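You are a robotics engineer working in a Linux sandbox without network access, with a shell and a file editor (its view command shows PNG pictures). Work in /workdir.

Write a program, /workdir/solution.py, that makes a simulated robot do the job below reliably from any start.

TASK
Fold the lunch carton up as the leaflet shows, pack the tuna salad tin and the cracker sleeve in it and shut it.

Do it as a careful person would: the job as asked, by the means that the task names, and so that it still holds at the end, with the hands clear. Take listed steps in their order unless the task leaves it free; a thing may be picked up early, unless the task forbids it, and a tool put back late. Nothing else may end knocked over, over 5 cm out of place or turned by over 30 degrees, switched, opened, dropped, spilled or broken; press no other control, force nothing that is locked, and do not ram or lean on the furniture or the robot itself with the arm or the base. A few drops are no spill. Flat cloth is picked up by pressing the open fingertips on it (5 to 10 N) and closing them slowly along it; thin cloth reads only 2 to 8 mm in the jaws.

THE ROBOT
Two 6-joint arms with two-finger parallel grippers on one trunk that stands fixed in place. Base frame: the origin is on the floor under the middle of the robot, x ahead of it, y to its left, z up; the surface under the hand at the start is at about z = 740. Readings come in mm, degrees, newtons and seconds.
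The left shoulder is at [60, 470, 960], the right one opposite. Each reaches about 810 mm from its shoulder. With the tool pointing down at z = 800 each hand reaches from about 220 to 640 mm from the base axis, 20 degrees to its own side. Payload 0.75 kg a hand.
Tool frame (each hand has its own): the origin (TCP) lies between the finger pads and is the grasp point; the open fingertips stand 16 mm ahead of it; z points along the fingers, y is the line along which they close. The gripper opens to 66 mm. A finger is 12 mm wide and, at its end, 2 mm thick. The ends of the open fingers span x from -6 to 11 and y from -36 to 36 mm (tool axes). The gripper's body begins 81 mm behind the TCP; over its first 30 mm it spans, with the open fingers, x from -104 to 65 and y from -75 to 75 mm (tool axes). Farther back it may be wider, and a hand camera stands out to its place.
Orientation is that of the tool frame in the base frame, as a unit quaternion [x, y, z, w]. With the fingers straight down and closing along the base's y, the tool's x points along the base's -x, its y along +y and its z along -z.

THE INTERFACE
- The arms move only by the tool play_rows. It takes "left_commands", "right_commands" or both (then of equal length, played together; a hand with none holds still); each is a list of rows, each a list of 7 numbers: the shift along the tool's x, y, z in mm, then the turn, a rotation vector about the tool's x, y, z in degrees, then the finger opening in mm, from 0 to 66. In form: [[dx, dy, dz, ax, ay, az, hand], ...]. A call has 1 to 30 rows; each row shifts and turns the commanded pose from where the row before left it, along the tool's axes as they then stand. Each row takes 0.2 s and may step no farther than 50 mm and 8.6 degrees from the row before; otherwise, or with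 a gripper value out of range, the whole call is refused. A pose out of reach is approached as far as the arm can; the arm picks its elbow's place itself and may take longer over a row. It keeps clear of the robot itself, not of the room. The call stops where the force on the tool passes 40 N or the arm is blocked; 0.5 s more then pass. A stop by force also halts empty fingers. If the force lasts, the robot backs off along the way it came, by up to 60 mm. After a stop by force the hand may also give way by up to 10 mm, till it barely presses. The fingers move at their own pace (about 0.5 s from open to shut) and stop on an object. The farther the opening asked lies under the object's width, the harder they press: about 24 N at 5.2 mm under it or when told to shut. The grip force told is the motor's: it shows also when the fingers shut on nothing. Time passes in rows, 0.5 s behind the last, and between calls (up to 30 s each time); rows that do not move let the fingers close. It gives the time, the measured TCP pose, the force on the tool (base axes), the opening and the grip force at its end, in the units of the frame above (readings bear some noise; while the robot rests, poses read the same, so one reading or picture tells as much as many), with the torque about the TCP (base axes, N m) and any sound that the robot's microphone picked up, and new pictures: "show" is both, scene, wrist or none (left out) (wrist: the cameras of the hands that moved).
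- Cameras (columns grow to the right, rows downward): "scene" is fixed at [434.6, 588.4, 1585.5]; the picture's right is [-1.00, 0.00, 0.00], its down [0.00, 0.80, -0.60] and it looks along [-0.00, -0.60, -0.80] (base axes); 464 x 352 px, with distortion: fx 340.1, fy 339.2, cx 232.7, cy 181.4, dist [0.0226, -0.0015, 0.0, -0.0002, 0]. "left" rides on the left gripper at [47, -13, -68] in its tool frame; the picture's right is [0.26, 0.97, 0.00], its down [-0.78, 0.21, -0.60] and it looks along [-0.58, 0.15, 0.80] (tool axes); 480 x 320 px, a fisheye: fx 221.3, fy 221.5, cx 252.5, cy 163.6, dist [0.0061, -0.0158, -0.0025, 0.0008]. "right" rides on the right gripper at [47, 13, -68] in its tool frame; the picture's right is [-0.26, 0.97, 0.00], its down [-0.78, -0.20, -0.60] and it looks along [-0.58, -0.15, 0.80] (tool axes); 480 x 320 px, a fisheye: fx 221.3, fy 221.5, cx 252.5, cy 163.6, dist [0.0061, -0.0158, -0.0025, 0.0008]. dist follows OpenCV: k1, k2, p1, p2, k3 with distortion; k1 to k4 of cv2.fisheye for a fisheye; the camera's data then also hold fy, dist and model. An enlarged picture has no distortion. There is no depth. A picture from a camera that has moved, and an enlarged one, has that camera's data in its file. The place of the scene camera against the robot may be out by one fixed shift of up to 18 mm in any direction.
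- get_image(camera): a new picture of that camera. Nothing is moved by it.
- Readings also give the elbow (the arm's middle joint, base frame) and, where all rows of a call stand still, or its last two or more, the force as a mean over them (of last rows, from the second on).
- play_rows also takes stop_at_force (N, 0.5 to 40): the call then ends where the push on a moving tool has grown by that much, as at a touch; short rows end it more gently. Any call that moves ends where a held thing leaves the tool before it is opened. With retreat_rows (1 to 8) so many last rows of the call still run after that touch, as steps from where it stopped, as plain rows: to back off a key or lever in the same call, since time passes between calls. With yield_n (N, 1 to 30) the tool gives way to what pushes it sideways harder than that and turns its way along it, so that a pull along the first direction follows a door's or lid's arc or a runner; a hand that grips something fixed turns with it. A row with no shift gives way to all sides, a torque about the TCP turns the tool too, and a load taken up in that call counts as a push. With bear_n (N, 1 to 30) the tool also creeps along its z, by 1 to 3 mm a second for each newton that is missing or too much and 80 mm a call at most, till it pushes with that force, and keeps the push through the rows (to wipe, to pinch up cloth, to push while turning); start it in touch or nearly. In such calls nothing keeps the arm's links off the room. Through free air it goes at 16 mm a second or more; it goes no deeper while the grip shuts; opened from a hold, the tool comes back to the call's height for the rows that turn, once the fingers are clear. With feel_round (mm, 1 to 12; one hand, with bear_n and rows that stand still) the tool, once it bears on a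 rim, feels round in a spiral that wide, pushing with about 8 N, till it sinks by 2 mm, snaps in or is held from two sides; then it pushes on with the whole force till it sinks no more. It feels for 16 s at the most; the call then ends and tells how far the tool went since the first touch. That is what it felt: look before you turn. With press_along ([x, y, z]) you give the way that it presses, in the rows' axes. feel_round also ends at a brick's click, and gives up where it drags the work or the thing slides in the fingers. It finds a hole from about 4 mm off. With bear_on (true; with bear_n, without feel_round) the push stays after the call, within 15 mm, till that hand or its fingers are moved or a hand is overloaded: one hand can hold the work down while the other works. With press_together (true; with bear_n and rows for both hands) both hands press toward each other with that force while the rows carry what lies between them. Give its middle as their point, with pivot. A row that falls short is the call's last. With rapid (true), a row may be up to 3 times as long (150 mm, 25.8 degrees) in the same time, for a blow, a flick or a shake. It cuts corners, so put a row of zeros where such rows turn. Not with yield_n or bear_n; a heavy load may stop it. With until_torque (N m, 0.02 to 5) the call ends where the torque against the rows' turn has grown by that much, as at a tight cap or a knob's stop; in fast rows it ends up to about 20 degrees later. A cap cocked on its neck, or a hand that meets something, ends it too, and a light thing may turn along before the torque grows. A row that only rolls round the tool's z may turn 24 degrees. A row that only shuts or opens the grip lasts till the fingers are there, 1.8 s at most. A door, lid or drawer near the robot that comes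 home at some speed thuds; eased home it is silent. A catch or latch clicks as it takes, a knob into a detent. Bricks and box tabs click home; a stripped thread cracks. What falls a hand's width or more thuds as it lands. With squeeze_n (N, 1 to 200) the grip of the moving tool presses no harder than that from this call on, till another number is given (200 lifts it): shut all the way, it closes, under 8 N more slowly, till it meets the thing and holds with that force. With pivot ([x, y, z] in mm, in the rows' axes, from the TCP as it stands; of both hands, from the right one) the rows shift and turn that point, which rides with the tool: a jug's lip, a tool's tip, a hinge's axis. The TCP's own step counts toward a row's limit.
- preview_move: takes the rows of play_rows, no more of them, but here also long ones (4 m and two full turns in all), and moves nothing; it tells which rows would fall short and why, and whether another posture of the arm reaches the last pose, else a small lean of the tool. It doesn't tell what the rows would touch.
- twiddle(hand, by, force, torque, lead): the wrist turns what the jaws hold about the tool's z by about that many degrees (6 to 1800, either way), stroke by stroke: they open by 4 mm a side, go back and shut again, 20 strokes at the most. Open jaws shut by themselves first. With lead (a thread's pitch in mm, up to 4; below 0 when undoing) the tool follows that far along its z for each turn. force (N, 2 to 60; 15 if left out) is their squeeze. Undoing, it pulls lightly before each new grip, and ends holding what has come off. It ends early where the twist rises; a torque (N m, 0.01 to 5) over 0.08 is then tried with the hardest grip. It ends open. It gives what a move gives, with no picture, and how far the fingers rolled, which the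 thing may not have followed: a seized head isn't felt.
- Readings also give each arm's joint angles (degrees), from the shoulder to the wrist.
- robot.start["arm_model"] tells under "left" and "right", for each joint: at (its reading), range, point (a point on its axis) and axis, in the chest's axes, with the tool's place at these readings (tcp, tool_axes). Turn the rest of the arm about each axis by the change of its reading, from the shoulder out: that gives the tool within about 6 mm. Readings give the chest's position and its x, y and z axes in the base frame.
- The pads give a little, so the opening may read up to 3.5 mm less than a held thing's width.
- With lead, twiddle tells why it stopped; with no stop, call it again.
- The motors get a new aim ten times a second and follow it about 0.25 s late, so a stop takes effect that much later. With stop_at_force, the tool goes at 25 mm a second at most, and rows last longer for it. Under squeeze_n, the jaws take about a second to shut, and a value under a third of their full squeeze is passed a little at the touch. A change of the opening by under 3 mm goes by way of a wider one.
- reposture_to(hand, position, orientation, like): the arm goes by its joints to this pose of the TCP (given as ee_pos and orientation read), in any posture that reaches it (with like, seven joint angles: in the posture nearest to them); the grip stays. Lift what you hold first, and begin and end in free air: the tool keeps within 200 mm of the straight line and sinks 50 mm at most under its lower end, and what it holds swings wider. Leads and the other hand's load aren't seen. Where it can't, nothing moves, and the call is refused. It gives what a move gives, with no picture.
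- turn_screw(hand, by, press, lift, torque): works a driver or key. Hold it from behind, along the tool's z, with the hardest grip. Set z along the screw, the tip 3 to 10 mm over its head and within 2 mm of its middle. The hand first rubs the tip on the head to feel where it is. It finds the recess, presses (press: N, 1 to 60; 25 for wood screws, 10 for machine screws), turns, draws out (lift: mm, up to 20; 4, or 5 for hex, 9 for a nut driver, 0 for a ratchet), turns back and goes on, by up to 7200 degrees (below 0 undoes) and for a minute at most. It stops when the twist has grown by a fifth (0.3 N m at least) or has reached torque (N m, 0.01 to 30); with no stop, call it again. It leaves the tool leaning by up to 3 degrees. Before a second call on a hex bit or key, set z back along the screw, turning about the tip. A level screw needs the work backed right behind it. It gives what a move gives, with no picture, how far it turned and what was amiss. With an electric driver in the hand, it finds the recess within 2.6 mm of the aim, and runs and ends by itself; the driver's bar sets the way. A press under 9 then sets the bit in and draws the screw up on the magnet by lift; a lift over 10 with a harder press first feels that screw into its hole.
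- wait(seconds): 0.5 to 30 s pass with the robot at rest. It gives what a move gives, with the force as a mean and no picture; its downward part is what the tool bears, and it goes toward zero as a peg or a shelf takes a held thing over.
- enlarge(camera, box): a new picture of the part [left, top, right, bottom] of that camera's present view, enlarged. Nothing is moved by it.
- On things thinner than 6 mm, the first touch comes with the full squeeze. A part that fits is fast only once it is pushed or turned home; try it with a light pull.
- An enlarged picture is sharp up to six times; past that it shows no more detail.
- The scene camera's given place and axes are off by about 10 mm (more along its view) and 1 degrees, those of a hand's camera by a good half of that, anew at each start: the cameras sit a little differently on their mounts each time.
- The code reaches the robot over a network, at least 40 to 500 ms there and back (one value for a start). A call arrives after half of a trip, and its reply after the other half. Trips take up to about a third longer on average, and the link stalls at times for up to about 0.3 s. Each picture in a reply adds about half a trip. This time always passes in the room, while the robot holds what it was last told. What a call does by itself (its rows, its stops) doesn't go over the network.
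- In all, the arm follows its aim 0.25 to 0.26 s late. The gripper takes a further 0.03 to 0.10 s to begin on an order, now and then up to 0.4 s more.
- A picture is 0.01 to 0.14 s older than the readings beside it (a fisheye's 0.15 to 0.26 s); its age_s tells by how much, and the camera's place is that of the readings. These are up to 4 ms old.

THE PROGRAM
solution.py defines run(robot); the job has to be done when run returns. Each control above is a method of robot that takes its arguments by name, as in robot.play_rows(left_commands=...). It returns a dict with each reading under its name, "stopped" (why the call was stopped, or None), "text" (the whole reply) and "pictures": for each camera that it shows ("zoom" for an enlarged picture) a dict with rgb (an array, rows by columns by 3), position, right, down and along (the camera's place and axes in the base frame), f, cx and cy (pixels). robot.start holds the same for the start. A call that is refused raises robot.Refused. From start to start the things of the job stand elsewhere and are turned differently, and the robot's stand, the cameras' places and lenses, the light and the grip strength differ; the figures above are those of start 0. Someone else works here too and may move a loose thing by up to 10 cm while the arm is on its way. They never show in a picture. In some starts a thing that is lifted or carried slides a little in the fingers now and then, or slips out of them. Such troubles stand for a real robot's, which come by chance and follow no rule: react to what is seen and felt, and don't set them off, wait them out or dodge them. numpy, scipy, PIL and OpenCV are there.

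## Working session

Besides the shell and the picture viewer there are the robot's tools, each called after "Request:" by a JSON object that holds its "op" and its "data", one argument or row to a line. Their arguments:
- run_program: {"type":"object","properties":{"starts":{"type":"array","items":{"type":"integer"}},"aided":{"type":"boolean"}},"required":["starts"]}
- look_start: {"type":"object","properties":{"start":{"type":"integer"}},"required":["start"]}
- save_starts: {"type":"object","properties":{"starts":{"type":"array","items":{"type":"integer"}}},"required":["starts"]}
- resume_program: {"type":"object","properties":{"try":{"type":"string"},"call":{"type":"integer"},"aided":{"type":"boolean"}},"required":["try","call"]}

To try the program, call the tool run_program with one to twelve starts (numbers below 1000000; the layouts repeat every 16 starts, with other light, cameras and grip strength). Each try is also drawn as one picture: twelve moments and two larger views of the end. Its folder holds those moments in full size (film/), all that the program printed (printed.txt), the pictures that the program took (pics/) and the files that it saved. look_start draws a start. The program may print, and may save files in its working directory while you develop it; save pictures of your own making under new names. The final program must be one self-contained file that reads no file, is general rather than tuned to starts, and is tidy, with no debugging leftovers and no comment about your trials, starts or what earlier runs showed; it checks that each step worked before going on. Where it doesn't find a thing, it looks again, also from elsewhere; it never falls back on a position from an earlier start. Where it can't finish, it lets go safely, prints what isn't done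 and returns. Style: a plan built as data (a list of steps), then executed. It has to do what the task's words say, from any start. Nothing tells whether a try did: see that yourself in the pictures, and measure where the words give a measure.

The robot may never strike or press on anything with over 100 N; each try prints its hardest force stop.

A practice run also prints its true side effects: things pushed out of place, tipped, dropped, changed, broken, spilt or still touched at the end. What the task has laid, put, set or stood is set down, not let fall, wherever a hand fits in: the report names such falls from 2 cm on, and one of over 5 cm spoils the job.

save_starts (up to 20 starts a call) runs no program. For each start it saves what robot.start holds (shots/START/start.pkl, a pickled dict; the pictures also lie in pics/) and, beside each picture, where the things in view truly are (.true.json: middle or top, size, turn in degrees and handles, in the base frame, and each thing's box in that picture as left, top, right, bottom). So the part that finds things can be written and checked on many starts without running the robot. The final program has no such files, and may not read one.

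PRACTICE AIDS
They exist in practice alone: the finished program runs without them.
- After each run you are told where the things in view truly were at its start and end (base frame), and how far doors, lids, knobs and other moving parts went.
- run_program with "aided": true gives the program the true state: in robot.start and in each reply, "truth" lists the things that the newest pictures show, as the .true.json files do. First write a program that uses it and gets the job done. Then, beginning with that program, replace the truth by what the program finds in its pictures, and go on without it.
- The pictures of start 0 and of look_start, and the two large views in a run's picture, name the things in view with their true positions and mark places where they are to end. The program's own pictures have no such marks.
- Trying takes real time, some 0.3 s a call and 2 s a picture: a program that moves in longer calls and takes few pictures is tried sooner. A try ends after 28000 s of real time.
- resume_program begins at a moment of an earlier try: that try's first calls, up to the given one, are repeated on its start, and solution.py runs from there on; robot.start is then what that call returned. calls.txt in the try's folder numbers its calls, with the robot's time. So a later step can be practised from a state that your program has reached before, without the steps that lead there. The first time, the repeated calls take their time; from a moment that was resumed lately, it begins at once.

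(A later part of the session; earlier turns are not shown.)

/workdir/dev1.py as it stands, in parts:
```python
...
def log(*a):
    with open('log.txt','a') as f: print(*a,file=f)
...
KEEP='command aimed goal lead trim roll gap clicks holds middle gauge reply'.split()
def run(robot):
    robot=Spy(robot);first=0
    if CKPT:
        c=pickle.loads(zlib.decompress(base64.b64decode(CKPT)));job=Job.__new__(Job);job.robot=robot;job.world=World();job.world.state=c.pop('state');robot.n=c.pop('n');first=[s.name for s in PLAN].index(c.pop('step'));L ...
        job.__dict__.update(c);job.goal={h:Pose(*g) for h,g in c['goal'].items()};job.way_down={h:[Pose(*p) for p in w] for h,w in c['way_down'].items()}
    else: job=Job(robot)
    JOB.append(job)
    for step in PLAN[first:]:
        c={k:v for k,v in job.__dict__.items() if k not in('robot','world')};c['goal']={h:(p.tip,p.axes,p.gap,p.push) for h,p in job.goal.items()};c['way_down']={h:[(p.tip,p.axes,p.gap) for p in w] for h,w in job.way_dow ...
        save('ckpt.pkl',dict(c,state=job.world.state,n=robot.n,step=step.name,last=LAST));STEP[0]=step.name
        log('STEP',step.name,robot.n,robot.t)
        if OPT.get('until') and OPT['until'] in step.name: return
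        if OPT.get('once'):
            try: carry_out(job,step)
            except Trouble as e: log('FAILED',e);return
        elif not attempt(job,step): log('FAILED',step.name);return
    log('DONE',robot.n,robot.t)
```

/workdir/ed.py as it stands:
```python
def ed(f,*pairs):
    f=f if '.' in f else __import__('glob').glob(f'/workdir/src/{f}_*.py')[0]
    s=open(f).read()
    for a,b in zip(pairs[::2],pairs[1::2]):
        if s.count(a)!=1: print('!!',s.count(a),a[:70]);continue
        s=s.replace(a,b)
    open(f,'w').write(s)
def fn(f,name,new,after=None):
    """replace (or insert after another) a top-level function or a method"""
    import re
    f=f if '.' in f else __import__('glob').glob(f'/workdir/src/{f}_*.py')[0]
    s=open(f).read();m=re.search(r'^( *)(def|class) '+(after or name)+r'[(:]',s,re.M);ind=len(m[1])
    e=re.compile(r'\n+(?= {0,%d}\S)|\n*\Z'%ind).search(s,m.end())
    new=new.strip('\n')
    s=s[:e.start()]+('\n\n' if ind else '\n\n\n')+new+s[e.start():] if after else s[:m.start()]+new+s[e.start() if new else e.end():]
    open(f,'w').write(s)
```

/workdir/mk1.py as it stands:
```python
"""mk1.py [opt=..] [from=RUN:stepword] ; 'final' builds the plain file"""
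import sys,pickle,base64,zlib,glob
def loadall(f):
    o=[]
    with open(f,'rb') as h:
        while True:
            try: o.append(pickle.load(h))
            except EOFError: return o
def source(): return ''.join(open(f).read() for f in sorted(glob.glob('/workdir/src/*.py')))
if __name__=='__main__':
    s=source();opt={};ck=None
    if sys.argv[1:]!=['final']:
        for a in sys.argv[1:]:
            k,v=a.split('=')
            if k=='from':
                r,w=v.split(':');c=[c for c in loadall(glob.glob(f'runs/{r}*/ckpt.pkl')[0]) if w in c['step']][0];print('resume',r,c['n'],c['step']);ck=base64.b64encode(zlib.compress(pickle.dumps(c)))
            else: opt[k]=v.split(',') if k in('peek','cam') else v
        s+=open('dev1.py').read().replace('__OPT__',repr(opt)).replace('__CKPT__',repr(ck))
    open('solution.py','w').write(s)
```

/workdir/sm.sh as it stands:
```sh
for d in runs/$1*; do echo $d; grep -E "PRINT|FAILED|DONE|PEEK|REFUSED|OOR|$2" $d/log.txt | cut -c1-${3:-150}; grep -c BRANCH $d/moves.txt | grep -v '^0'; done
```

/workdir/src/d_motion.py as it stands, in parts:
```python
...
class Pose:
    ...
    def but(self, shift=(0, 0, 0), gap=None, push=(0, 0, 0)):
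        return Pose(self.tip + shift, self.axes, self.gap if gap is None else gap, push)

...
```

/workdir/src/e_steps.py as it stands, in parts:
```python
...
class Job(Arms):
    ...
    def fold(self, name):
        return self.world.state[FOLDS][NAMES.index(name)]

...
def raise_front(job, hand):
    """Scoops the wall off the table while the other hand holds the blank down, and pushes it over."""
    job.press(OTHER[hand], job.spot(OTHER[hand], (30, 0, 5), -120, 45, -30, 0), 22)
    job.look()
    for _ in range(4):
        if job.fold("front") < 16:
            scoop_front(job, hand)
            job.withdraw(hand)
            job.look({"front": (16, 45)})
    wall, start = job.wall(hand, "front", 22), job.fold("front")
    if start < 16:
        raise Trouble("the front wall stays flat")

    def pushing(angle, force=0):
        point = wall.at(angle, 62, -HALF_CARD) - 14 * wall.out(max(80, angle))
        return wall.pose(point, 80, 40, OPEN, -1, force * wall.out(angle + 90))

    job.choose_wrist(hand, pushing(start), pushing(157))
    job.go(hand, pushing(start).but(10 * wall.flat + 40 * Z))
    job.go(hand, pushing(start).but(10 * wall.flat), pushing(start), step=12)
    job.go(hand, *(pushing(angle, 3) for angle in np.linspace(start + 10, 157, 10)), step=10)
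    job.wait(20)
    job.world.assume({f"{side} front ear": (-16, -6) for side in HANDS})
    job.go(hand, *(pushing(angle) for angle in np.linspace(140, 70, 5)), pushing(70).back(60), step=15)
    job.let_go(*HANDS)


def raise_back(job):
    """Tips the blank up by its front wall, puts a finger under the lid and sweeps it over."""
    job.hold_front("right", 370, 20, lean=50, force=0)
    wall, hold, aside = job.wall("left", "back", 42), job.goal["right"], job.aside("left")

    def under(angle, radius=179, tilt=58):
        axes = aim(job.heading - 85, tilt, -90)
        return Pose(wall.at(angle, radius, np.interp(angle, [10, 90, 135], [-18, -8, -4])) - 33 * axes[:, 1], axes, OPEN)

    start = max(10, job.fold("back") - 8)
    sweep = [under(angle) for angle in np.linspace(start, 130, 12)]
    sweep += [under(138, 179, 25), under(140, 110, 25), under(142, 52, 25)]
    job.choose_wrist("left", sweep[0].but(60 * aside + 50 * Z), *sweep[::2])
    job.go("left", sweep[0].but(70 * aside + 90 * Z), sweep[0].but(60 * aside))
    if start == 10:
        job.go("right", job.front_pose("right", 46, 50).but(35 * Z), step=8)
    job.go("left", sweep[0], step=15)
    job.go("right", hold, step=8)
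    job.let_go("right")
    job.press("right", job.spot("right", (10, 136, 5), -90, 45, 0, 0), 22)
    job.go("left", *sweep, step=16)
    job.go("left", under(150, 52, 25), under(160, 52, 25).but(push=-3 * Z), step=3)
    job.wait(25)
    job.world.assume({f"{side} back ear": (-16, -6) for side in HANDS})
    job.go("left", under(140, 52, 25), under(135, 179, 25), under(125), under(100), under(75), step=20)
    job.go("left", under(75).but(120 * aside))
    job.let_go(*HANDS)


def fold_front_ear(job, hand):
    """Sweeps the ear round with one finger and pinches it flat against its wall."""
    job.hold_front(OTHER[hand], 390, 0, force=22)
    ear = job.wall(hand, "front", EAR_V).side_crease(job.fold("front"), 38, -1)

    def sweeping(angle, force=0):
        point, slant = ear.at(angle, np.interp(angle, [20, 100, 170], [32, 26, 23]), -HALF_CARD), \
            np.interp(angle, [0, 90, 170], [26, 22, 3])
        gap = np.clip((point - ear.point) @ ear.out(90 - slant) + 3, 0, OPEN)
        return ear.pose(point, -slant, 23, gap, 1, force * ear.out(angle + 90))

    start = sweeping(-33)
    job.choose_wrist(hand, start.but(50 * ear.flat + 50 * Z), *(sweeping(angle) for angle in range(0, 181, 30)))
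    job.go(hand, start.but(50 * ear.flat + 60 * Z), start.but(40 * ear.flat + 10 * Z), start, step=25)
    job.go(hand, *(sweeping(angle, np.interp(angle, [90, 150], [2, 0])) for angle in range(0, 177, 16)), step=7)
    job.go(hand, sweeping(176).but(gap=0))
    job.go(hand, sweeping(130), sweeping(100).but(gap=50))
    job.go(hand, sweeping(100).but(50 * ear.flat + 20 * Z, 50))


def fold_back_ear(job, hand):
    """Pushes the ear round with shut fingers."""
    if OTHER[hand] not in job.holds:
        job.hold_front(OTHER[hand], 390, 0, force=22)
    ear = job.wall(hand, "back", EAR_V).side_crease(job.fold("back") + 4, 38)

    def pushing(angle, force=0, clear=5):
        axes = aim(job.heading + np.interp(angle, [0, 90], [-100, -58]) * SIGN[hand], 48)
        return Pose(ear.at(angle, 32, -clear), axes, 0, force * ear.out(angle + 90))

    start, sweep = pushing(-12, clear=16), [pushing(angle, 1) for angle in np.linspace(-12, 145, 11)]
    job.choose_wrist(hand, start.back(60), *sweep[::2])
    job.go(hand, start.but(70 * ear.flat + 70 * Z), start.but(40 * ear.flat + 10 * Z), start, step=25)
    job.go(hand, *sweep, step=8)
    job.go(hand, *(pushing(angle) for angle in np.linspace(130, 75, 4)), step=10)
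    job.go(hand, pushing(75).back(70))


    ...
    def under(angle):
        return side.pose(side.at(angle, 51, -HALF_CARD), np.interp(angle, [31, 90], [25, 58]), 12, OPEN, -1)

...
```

```bash
cd /workdir && python3 - <<'E'
from ed import *
ed('e','under(150, 52, 25), under(160, 52, 25).but(push=-3 * Z), step=3','under(153, 52, 25), step=3','front ear": (-16, -6)','front ear": (-34, 6)','back ear": (-16, -6)','back ear": (-34, 10)',
'start = sweeping(-33)','start = sweeping(min(job.fold(hand + " front ear"), -11) - 20)',
'    start, sweep = pushing(-12, clear=16), [pushing(angle, 1) for angle in np.linspace(-12, 145, 11)]','    angles = np.linspace(min(job.fold(hand + " back ear"), -12), 145, 11)\n    start, sweep = pushing(angles[0], clear=16), [pushing(angle, 1) for angle in angles]')
ed('dev1.py','def run(robot):\n','def run(robot):\n    try: run_(robot)\n    except Exception: log("FAILED",traceback.format_exc()[-900:])\ndef run_(robot):\n')
E
python3 mk1.py peek=tuck_in:19 cam=right
```

```text
(no output)
```

Request:
{"op": "run_program", "data": {
  "starts": [2,5,12],
  "aided": true
}}

```text
start 2: the program ran to its end; ended at 904 s after 517 calls; force stops 0; side effects: none; picture: runs/082_start2/film.png
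truly, at the start (base frame, mm): lunch carton middle [345.0, -27.0, 741.0], turned -118.0 degrees; tuna salad tin middle [333.0, 303.0, 749.0], turned -82.0 degrees; lunch carton inside top [348.0, -28.0, 743.0], turned -118.0 degrees; cracker sleeve middle [445.0, -318.0, 749.0], turned -93.0 degrees; lunch carton left front ear middle [322.0, 100.0, 741.0], turned to -0.0 degrees (shut 90.0, open 0.0); lunch carton left outer wall middle [398.0, 75.0, 741.0], turned to -0.0 degrees (shut 90.0, open 0.0); lunch carton left wall top middle [414.0, 106.0, 741.0], turned to -0.0 degrees (shut 90.0, open 0.0); lunch carton left inner wall middle [430.0, 136.0, 741.0], turned to -0.0 degrees (shut 90.0, open 0.0); lunch carton front wall middle [274.0, 11.0, 741.0], turned to 0.0 degrees (shut 90.0, open 0.0); lunch carton left back ear middle [462.0, 26.0, 741.0], turned to 0.0 degrees (shut 90.0, open 0.0); lunch carton back wall middle [416.0, -64.0, 741.0], turned to -0.0 degrees (shut 90.0, open 0.0); lunch carton right lid wing middle [441.0, -185.0, 741.0], turned to 0.0 degrees (shut 90.0, open 0.0); lunch carton right back ear middle [368.0, -153.0, 741.0], turned to 0.0 degrees (shut 90.0, open 0.0); lunch carton right front ear middle [228.0, -80.0, 741.0], turned to -0.0 degrees (shut 90.0, open 0.0); lunch carton left lid wing middle [530.0, -16.0, 741.0], turned to 0.0 degrees (shut 90.0, open 0.0); lunch carton right inner wall middle [259.0, -189.0, 741.0], turned to -0.0 degrees (shut 90.0, open 0.0)
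truly, at the end (base frame, mm): lunch carton middle [403.0, 0.0, 741.0], turned -98.0 degrees; tuna salad tin middle [333.0, 303.0, 749.0], turned -82.0 degrees; lunch carton inside top [407.0, -1.0, 743.0], turned -98.0 degrees; cracker sleeve middle [445.0, -318.0, 749.0], turned -93.0 degrees; lunch carton left lid wing middle [476.0, 85.0, 851.0], turned to 0.0 degrees (shut 90.0, open 0.0); lunch carton right lid wing middle [450.0, -103.0, 851.0], turned to -1.4 degrees (shut 90.0, open 0.0); lunch carton right inner wall middle [389.0, -93.0, 805.0], turned to 68.0 degrees (shut 90.0, open 0.0); lunch carton right wall top middle [385.0, -123.0, 793.0], turned to 45.3 degrees (shut 90.0, open 0.0); lunch carton tuck flap middle [469.0, -10.0, 926.0], turned to 0.2 degrees (shut 90.0, open 0.0); lunch carton lid middle [463.0, -9.0, 851.0], turned to 1.3 degrees (shut 90.0, open 0.0); lunch carton left front ear middle [385.0, 82.0, 773.0], turned to 94.4 degrees (shut 90.0, open 0.0); lunch carton left back ear middle [447.0, 82.0, 774.0], turned to 68.7 degrees (shut 90.0, open 0.0); lunch carton right outer wall middle [388.0, -103.0, 766.0], turned to 49.6 degrees (shut 90.0, open 0.0); lunch carton right front ear middle [362.0, -75.0, 773.0], turned to 89.7 degrees (shut 90.0, open 0.0); lunch carton right back ear middle [422.0, -87.0, 774.0], turned to 80.4 degrees (shut 90.0, open 0.0); lunch carton left wall top middle [424.0, 148.0, 742.0], turned to 0.6 degrees (shut 90.0, open 0.0)
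truly, parts that move: lunch carton left front ear turns from 90 (shut) to 0 (open) degrees: -0 at the start, -24.7 to 172 on the way, 94.4 at the end; lunch carton left outer wall turns from 90 (shut) to 0 (open) degrees: -0 at the start, -0 to 3.4 on the way, 0.4 at the end; lunch carton left wall top turns from 90 (shut) to 0 (open) degrees: -0 at the start, -0 to 0.7 on the way, 0.6 at the end; lunch carton left inner wall turns from 90 (shut) to 0 (open) degrees: -0 at the start, -0.1 to 0.5 on the way, 0.5 at the end; lunch carton front wall turns from 90 (shut) to 0 (open) degrees: 0 at the start, 0 to 145.3 on the way, 86.8 at the end; lunch carton left back ear turns from 90 (shut) to 0 (open) degrees: 0 at the start, -14 to 136.3 on the way, 68.7 at the end; lunch carton back wall turns from 90 (shut) to 0 (open) degrees: -0 at the start, -0.1 to 142.9 on the way, 83.5 at the end; lunch carton right lid wing turns from 90 (shut) to 0 (open) degrees: 0 at the start, -3.9 to 0.3 on the way, -1.4 at the end

start 5: the program ran to its end; ended at 513 s after 291 calls; force stops 0; side effects: none; picture: runs/082_start5/film.png
truly, at the start (base frame, mm): lunch carton middle [360.0, -26.0, 741.0], turned -74.0 degrees; tuna salad tin middle [408.0, 353.0, 749.0], turned -119.0 degrees; lunch carton inside top [364.0, -25.0, 743.0], turned -74.0 degrees; cracker sleeve middle [294.0, -309.0, 749.0], turned -97.0 degrees; lunch carton right wall top middle [402.0, -170.0, 741.0], turned to -0.0 degrees (shut 90.0, open 0.0); lunch carton right inner wall middle [412.0, -202.0, 741.0], turned to -0.0 degrees (shut 90.0, open 0.0); lunch carton right outer wall middle [393.0, -136.0, 741.0], turned to -0.0 degrees (shut 90.0, open 0.0); lunch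 carton right front ear middle [313.0, -145.0, 741.0], turned to -0.0 degrees (shut 90.0, open 0.0); lunch carton left back ear middle [408.0, 94.0, 741.0], turned to 0.0 degrees (shut 90.0, open 0.0); lunch carton left inner wall middle [309.0, 151.0, 741.0], turned to -0.0 degrees (shut 90.0, open 0.0); lunch carton left lid wing middle [487.0, 110.0, 741.0], turned to 0.0 degrees (shut 90.0, open 0.0); lunch carton right back ear middle [465.0, -101.0, 741.0], turned to 0.0 degrees (shut 90.0, open 0.0); lunch carton left wall top middle [319.0, 118.0, 741.0], turned to -0.0 degrees (shut 90.0, open 0.0); lunch carton left outer wall middle [328.0, 85.0, 741.0], turned to -0.0 degrees (shut 90.0, open 0.0); lunch carton front wall middle [284.0, -48.0, 741.0], turned to 0.0 degrees (shut 90.0, open 0.0); lunch carton back wall middle [438.0, -3.0, 741.0], turned to -0.0 degrees (shut 90.0, open 0.0)
truly, at the end (base frame, mm): lunch carton middle [388.0, 8.0, 741.0], turned -90.0 degrees; tuna salad tin middle [408.0, 353.0, 749.0], turned -119.0 degrees; lunch carton inside top [392.0, 8.0, 743.0], turned -90.0 degrees; cracker sleeve middle [294.0, -309.0, 749.0], turned -97.0 degrees; lunch carton right lid wing middle [451.0, -87.0, 851.0], turned to 0.2 degrees (shut 90.0, open 0.0); lunch carton left lid wing middle [451.0, 103.0, 851.0], turned to 0.2 degrees (shut 90.0, open 0.0); lunch carton tuck flap middle [460.0, 8.0, 926.0], turned to 0.3 degrees (shut 90.0, open 0.0); lunch carton lid middle [451.0, 8.0, 851.0], turned to 0.9 degrees (shut 90.0, open 0.0); lunch carton left front ear middle [332.0, 109.0, 771.0], turned to -14.2 degrees (shut 90.0, open 0.0); lunch carton right front ear middle [332.0, -92.0, 771.0], turned to -14.2 degrees (shut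 90.0, open 0.0); lunch carton right back ear middle [444.0, -93.0, 771.0], turned to -10.4 degrees (shut 90.0, open 0.0); lunch carton left back ear middle [445.0, 109.0, 771.0], turned to -10.4 degrees (shut 90.0, open 0.0); lunch carton left wall top middle [388.0, 158.0, 742.0], turned to 0.2 degrees (shut 90.0, open 0.0); lunch carton right wall top middle [387.0, -142.0, 742.0], turned to 1.1 degrees (shut 90.0, open 0.0); lunch carton left outer wall middle [388.0, 123.0, 742.0], turned to 0.0 degrees (shut 90.0, open 0.0); lunch carton right outer wall middle [387.0, -107.0, 742.0], turned to 0.3 degrees (shut 90.0, open 0.0)
truly, parts that move: lunch carton right wall top turns from 90 (shut) to 0 (open) degrees: -0 at the start, -0 to 2.5 on the way, 1.1 at the end; lunch carton right inner wall turns from 90 (shut) to 0 (open) degrees: -0 at the start, -0.1 to 0.8 on the way, 0.7 at the end; lunch carton right outer wall turns from 90 (shut) to 0 (open) degrees: -0 at the start, -0.2 to 6.6 on the way, 0.3 at the end; lunch carton right front ear turns from 90 (shut) to 0 (open) degrees: -0 at the start, -30.1 to 0.1 on the way, -14.2 at the end; lunch carton left back ear turns from 90 (shut) to 0 (open) degrees: 0 at the start, -23.5 to 0.2 on the way, -10.4 at the end; lunch carton left inner wall turns from 90 (shut) to 0 (open) degrees: -0 at the start, -0 to 0.1 on the way, 0.1 at the end; lunch carton left lid wing turns from 90 (shut) to 0 (open) degrees: 0 at the start, 0 to 0.2 on the way, 0.2 at the end; lunch carton right back ear turns from 90 (shut) to 0 (open) degrees: 0 at the start, -23.5 to 3.9 on the way, -10.4 at the end

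start 12: the program ran to its end; ended at 1122 s after 524 calls; force stops 0; side effects: none; picture: runs/082_start12/film.png
truly, at the start (base frame, mm): lunch carton middle [332.0, 22.0, 741.0], turned -89.0 degrees; tuna salad tin middle [349.0, 327.0, 749.0], turned -101.0 degrees; lunch carton inside top [336.0, 22.0, 743.0], turned -89.0 degrees; cracker sleeve middle [406.0, -263.0, 749.0], turned -94.0 degrees; lunch carton right outer wall middle [333.0, -93.0, 741.0], turned to -0.0 degrees (shut 90.0, open 0.0); lunch carton right wall top middle [334.0, -128.0, 741.0], turned to -0.0 degrees (shut 90.0, open 0.0); lunch carton right inner wall middle [334.0, -162.0, 741.0], turned to -0.0 degrees (shut 90.0, open 0.0); lunch carton left inner wall middle [329.0, 206.0, 741.0], turned to -0.0 degrees (shut 90.0, open 0.0); lunch carton left wall top middle [330.0, 172.0, 741.0], turned to -0.0 degrees (shut 90.0, open 0.0); lunch carton right front ear middle [254.0, -81.0, 741.0], turned to -0.0 degrees (shut 90.0, open 0.0); lunch carton right back ear middle [412.0, -78.0, 741.0], turned to 0.0 degrees (shut 90.0, open 0.0); lunch carton left outer wall middle [330.0, 137.0, 741.0], turned to -0.0 degrees (shut 90.0, open 0.0); lunch carton left back ear middle [409.0, 124.0, 741.0], turned to 0.0 degrees (shut 90.0, open 0.0); lunch carton front wall middle [252.0, 21.0, 741.0], turned to 0.0 degrees (shut 90.0, open 0.0); lunch carton back wall middle [412.0, 23.0, 741.0], turned to -0.0 degrees (shut 90.0, open 0.0); lunch carton left front ear middle [251.0, 122.0, 741.0], turned to -0.0 degrees (shut 90.0, open 0.0)
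truly, at the end (base frame, mm): lunch carton middle [396.0, 13.0, 741.0], turned -98.0 degrees; tuna salad tin middle [349.0, 327.0, 749.0], turned -101.0 degrees; lunch carton inside top [400.0, 12.0, 743.0], turned -98.0 degrees; cracker sleeve middle [406.0, -263.0, 749.0], turned -94.0 degrees; lunch carton left lid wing middle [470.0, 98.0, 851.0], turned to 0.2 degrees (shut 90.0, open 0.0); lunch carton right lid wing middle [445.0, -90.0, 851.0], turned to -1.0 degrees (shut 90.0, open 0.0); lunch carton right inner wall middle [383.0, -79.0, 804.0], turned to 67.1 degrees (shut 90.0, open 0.0); lunch carton right wall top middle [379.0, -109.0, 793.0], turned to 49.0 degrees (shut 90.0, open 0.0); lunch carton tuck flap middle [465.0, 3.0, 926.0], turned to 0.2 degrees (shut 90.0, open 0.0); lunch carton lid middle [457.0, 4.0, 851.0], turned to 1.0 degrees (shut 90.0, open 0.0); lunch carton left back ear middle [440.0, 95.0, 774.0], turned to 70.6 degrees (shut 90.0, open 0.0); lunch carton right outer wall middle [381.0, -90.0, 766.0], turned to 50.1 degrees (shut 90.0, open 0.0); lunch carton right front ear middle [356.0, -62.0, 773.0], turned to 89.8 degrees (shut 90.0, open 0.0); lunch carton left front ear middle [377.0, 92.0, 773.0], turned to 100.5 degrees (shut 90.0, open 0.0); lunch carton right back ear middle [416.0, -74.0, 774.0], turned to 79.9 degrees (shut 90.0, open 0.0); lunch carton left wall top middle [417.0, 161.0, 742.0], turned to 0.5 degrees (shut 90.0, open 0.0)
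truly, parts that move: lunch carton right outer wall turns from 90 (shut) to 0 (open) degrees: -0 at the start, -0.1 to 90.8 on the way, 50.1 at the end; lunch carton right wall top turns from 90 (shut) to 0 (open) degrees: -0 at the start, -0 to 74.4 on the way, 49 at the end; lunch carton right inner wall turns from 90 (shut) to 0 (open) degrees: -0 at the start, -0 to 112.8 on the way, 67.1 at the end; lunch carton left inner wall turns from 90 (shut) to 0 (open) degrees: -0 at the start, -0.1 to 0.5 on the way, 0.4 at the end; lunch carton left wall top turns from 90 (shut) to 0 (open) degrees: -0 at the start, -0 to 1.2 on the way, 0.5 at the end; lunch carton right front ear turns from 90 (shut) to 0 (open) degrees: -0 at the start, -27.6 to 172 on the way, 89.8 at the end; lunch carton right back ear turns from 90 (shut) to 0 (open) degrees: 0 at the start, -10.7 to 140.4 on the way, 79.9 at the end; lunch carton left outer wall turns from 90 (shut) to 0 (open) degrees: -0 at the start, -0 to 3.4 on the way, 0.5 at the end
```

```bash
cd /workdir; sh sm.sh 082 "heard|stopped in.*force|WIDE.*WIDE"
```

```text
runs/082_start12
PRINT Trying to fold the right front ear in: the right front ear crease stands at 63 degrees
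PRINT Trying to roll the right inner wall in: the right outer crease stands at 49 degrees, the right inner crease stands at 51 degrees
PRINT Trying to roll the right inner wall in: the right outer crease stands at 49 degrees, the right inner crease stands at 50 degrees
PRINT Trying to roll the right inner wall in: the right outer crease stands at 49 degrees, the right inner crease stands at 50 degrees
PRINT Trying to roll the right inner wall in: the right outer crease stands at 49 degrees, the right inner crease stands at 49 degrees
FAILED roll the right inner wall in
runs/082_start2
PRINT Trying to fold the right front ear in: the right front ear crease stands at 55 degrees
PRINT Trying to roll the right inner wall in: the right outer crease stands at 49 degrees, the right inner crease stands at 50 degrees
PRINT Trying to roll the right inner wall in: the right outer crease stands at 49 degrees, the right inner crease stands at 49 degrees
PRINT Trying to roll the right inner wall in: the right outer crease stands at 48 degrees, the right inner crease stands at 49 degrees
PRINT Trying to roll the right inner wall in: the right outer crease stands at 49 degrees, the right top crease stands at 36 degrees
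FAILED roll the right inner wall in
runs/082_start5
   TEXT 209 fold_front_ear:13 ["left hand OOR: row 20 (row 20: the arm would meet the robot's body; short by 16.0 mm and 0.0 degrees)"]
PRINT Trying to fold the left front ear in: out of reach
   TEXT 235 fold_front_ear:13 ["left hand OOR: row 20 (row 20: the arm would meet the robot's body; short by 3.0 mm and 0.0 degrees)"]
   TEXT 240 travel:5 ["left hand OOR: row 9 (row 9: the arm can't take that pose from this posture; short by 7.0 mm and 3.0 degrees)"]
PRINT Trying to fold the left front ear in: the left front ear crease stands at -18 degrees
   TEXT 268 fold_front_ear:13 ["left hand OOR: row 12 (row 12: the arm would meet the robot's body; short by 8.0 mm and 4.0 degrees)"]
PRINT Trying to fold the left front ear in: the left front ear crease stands at -13 degrees
   TEXT 284 travel:5 ['left hand OOR: row 3 (row 3: joint 6 at its end (1 is at the shoulder); short by 25.0 mm and 1.0 degrees)']
PRINT Trying to fold the left front ear in: out of reach
FAILED fold the left front ear in
9
```

```bash
cd /workdir && wc -l src/*.py && ls runs | tail -8
```

```text
   98 src/a_geom.py
  130 src/b_carton.py
  343 src/c_vision.py
  206 src/d_motion.py
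  729 src/e_steps.py
 1506 total
079_start9
080_start12
080_start2
080_start5
081_start2
082_start12
082_start2
082_start5
```

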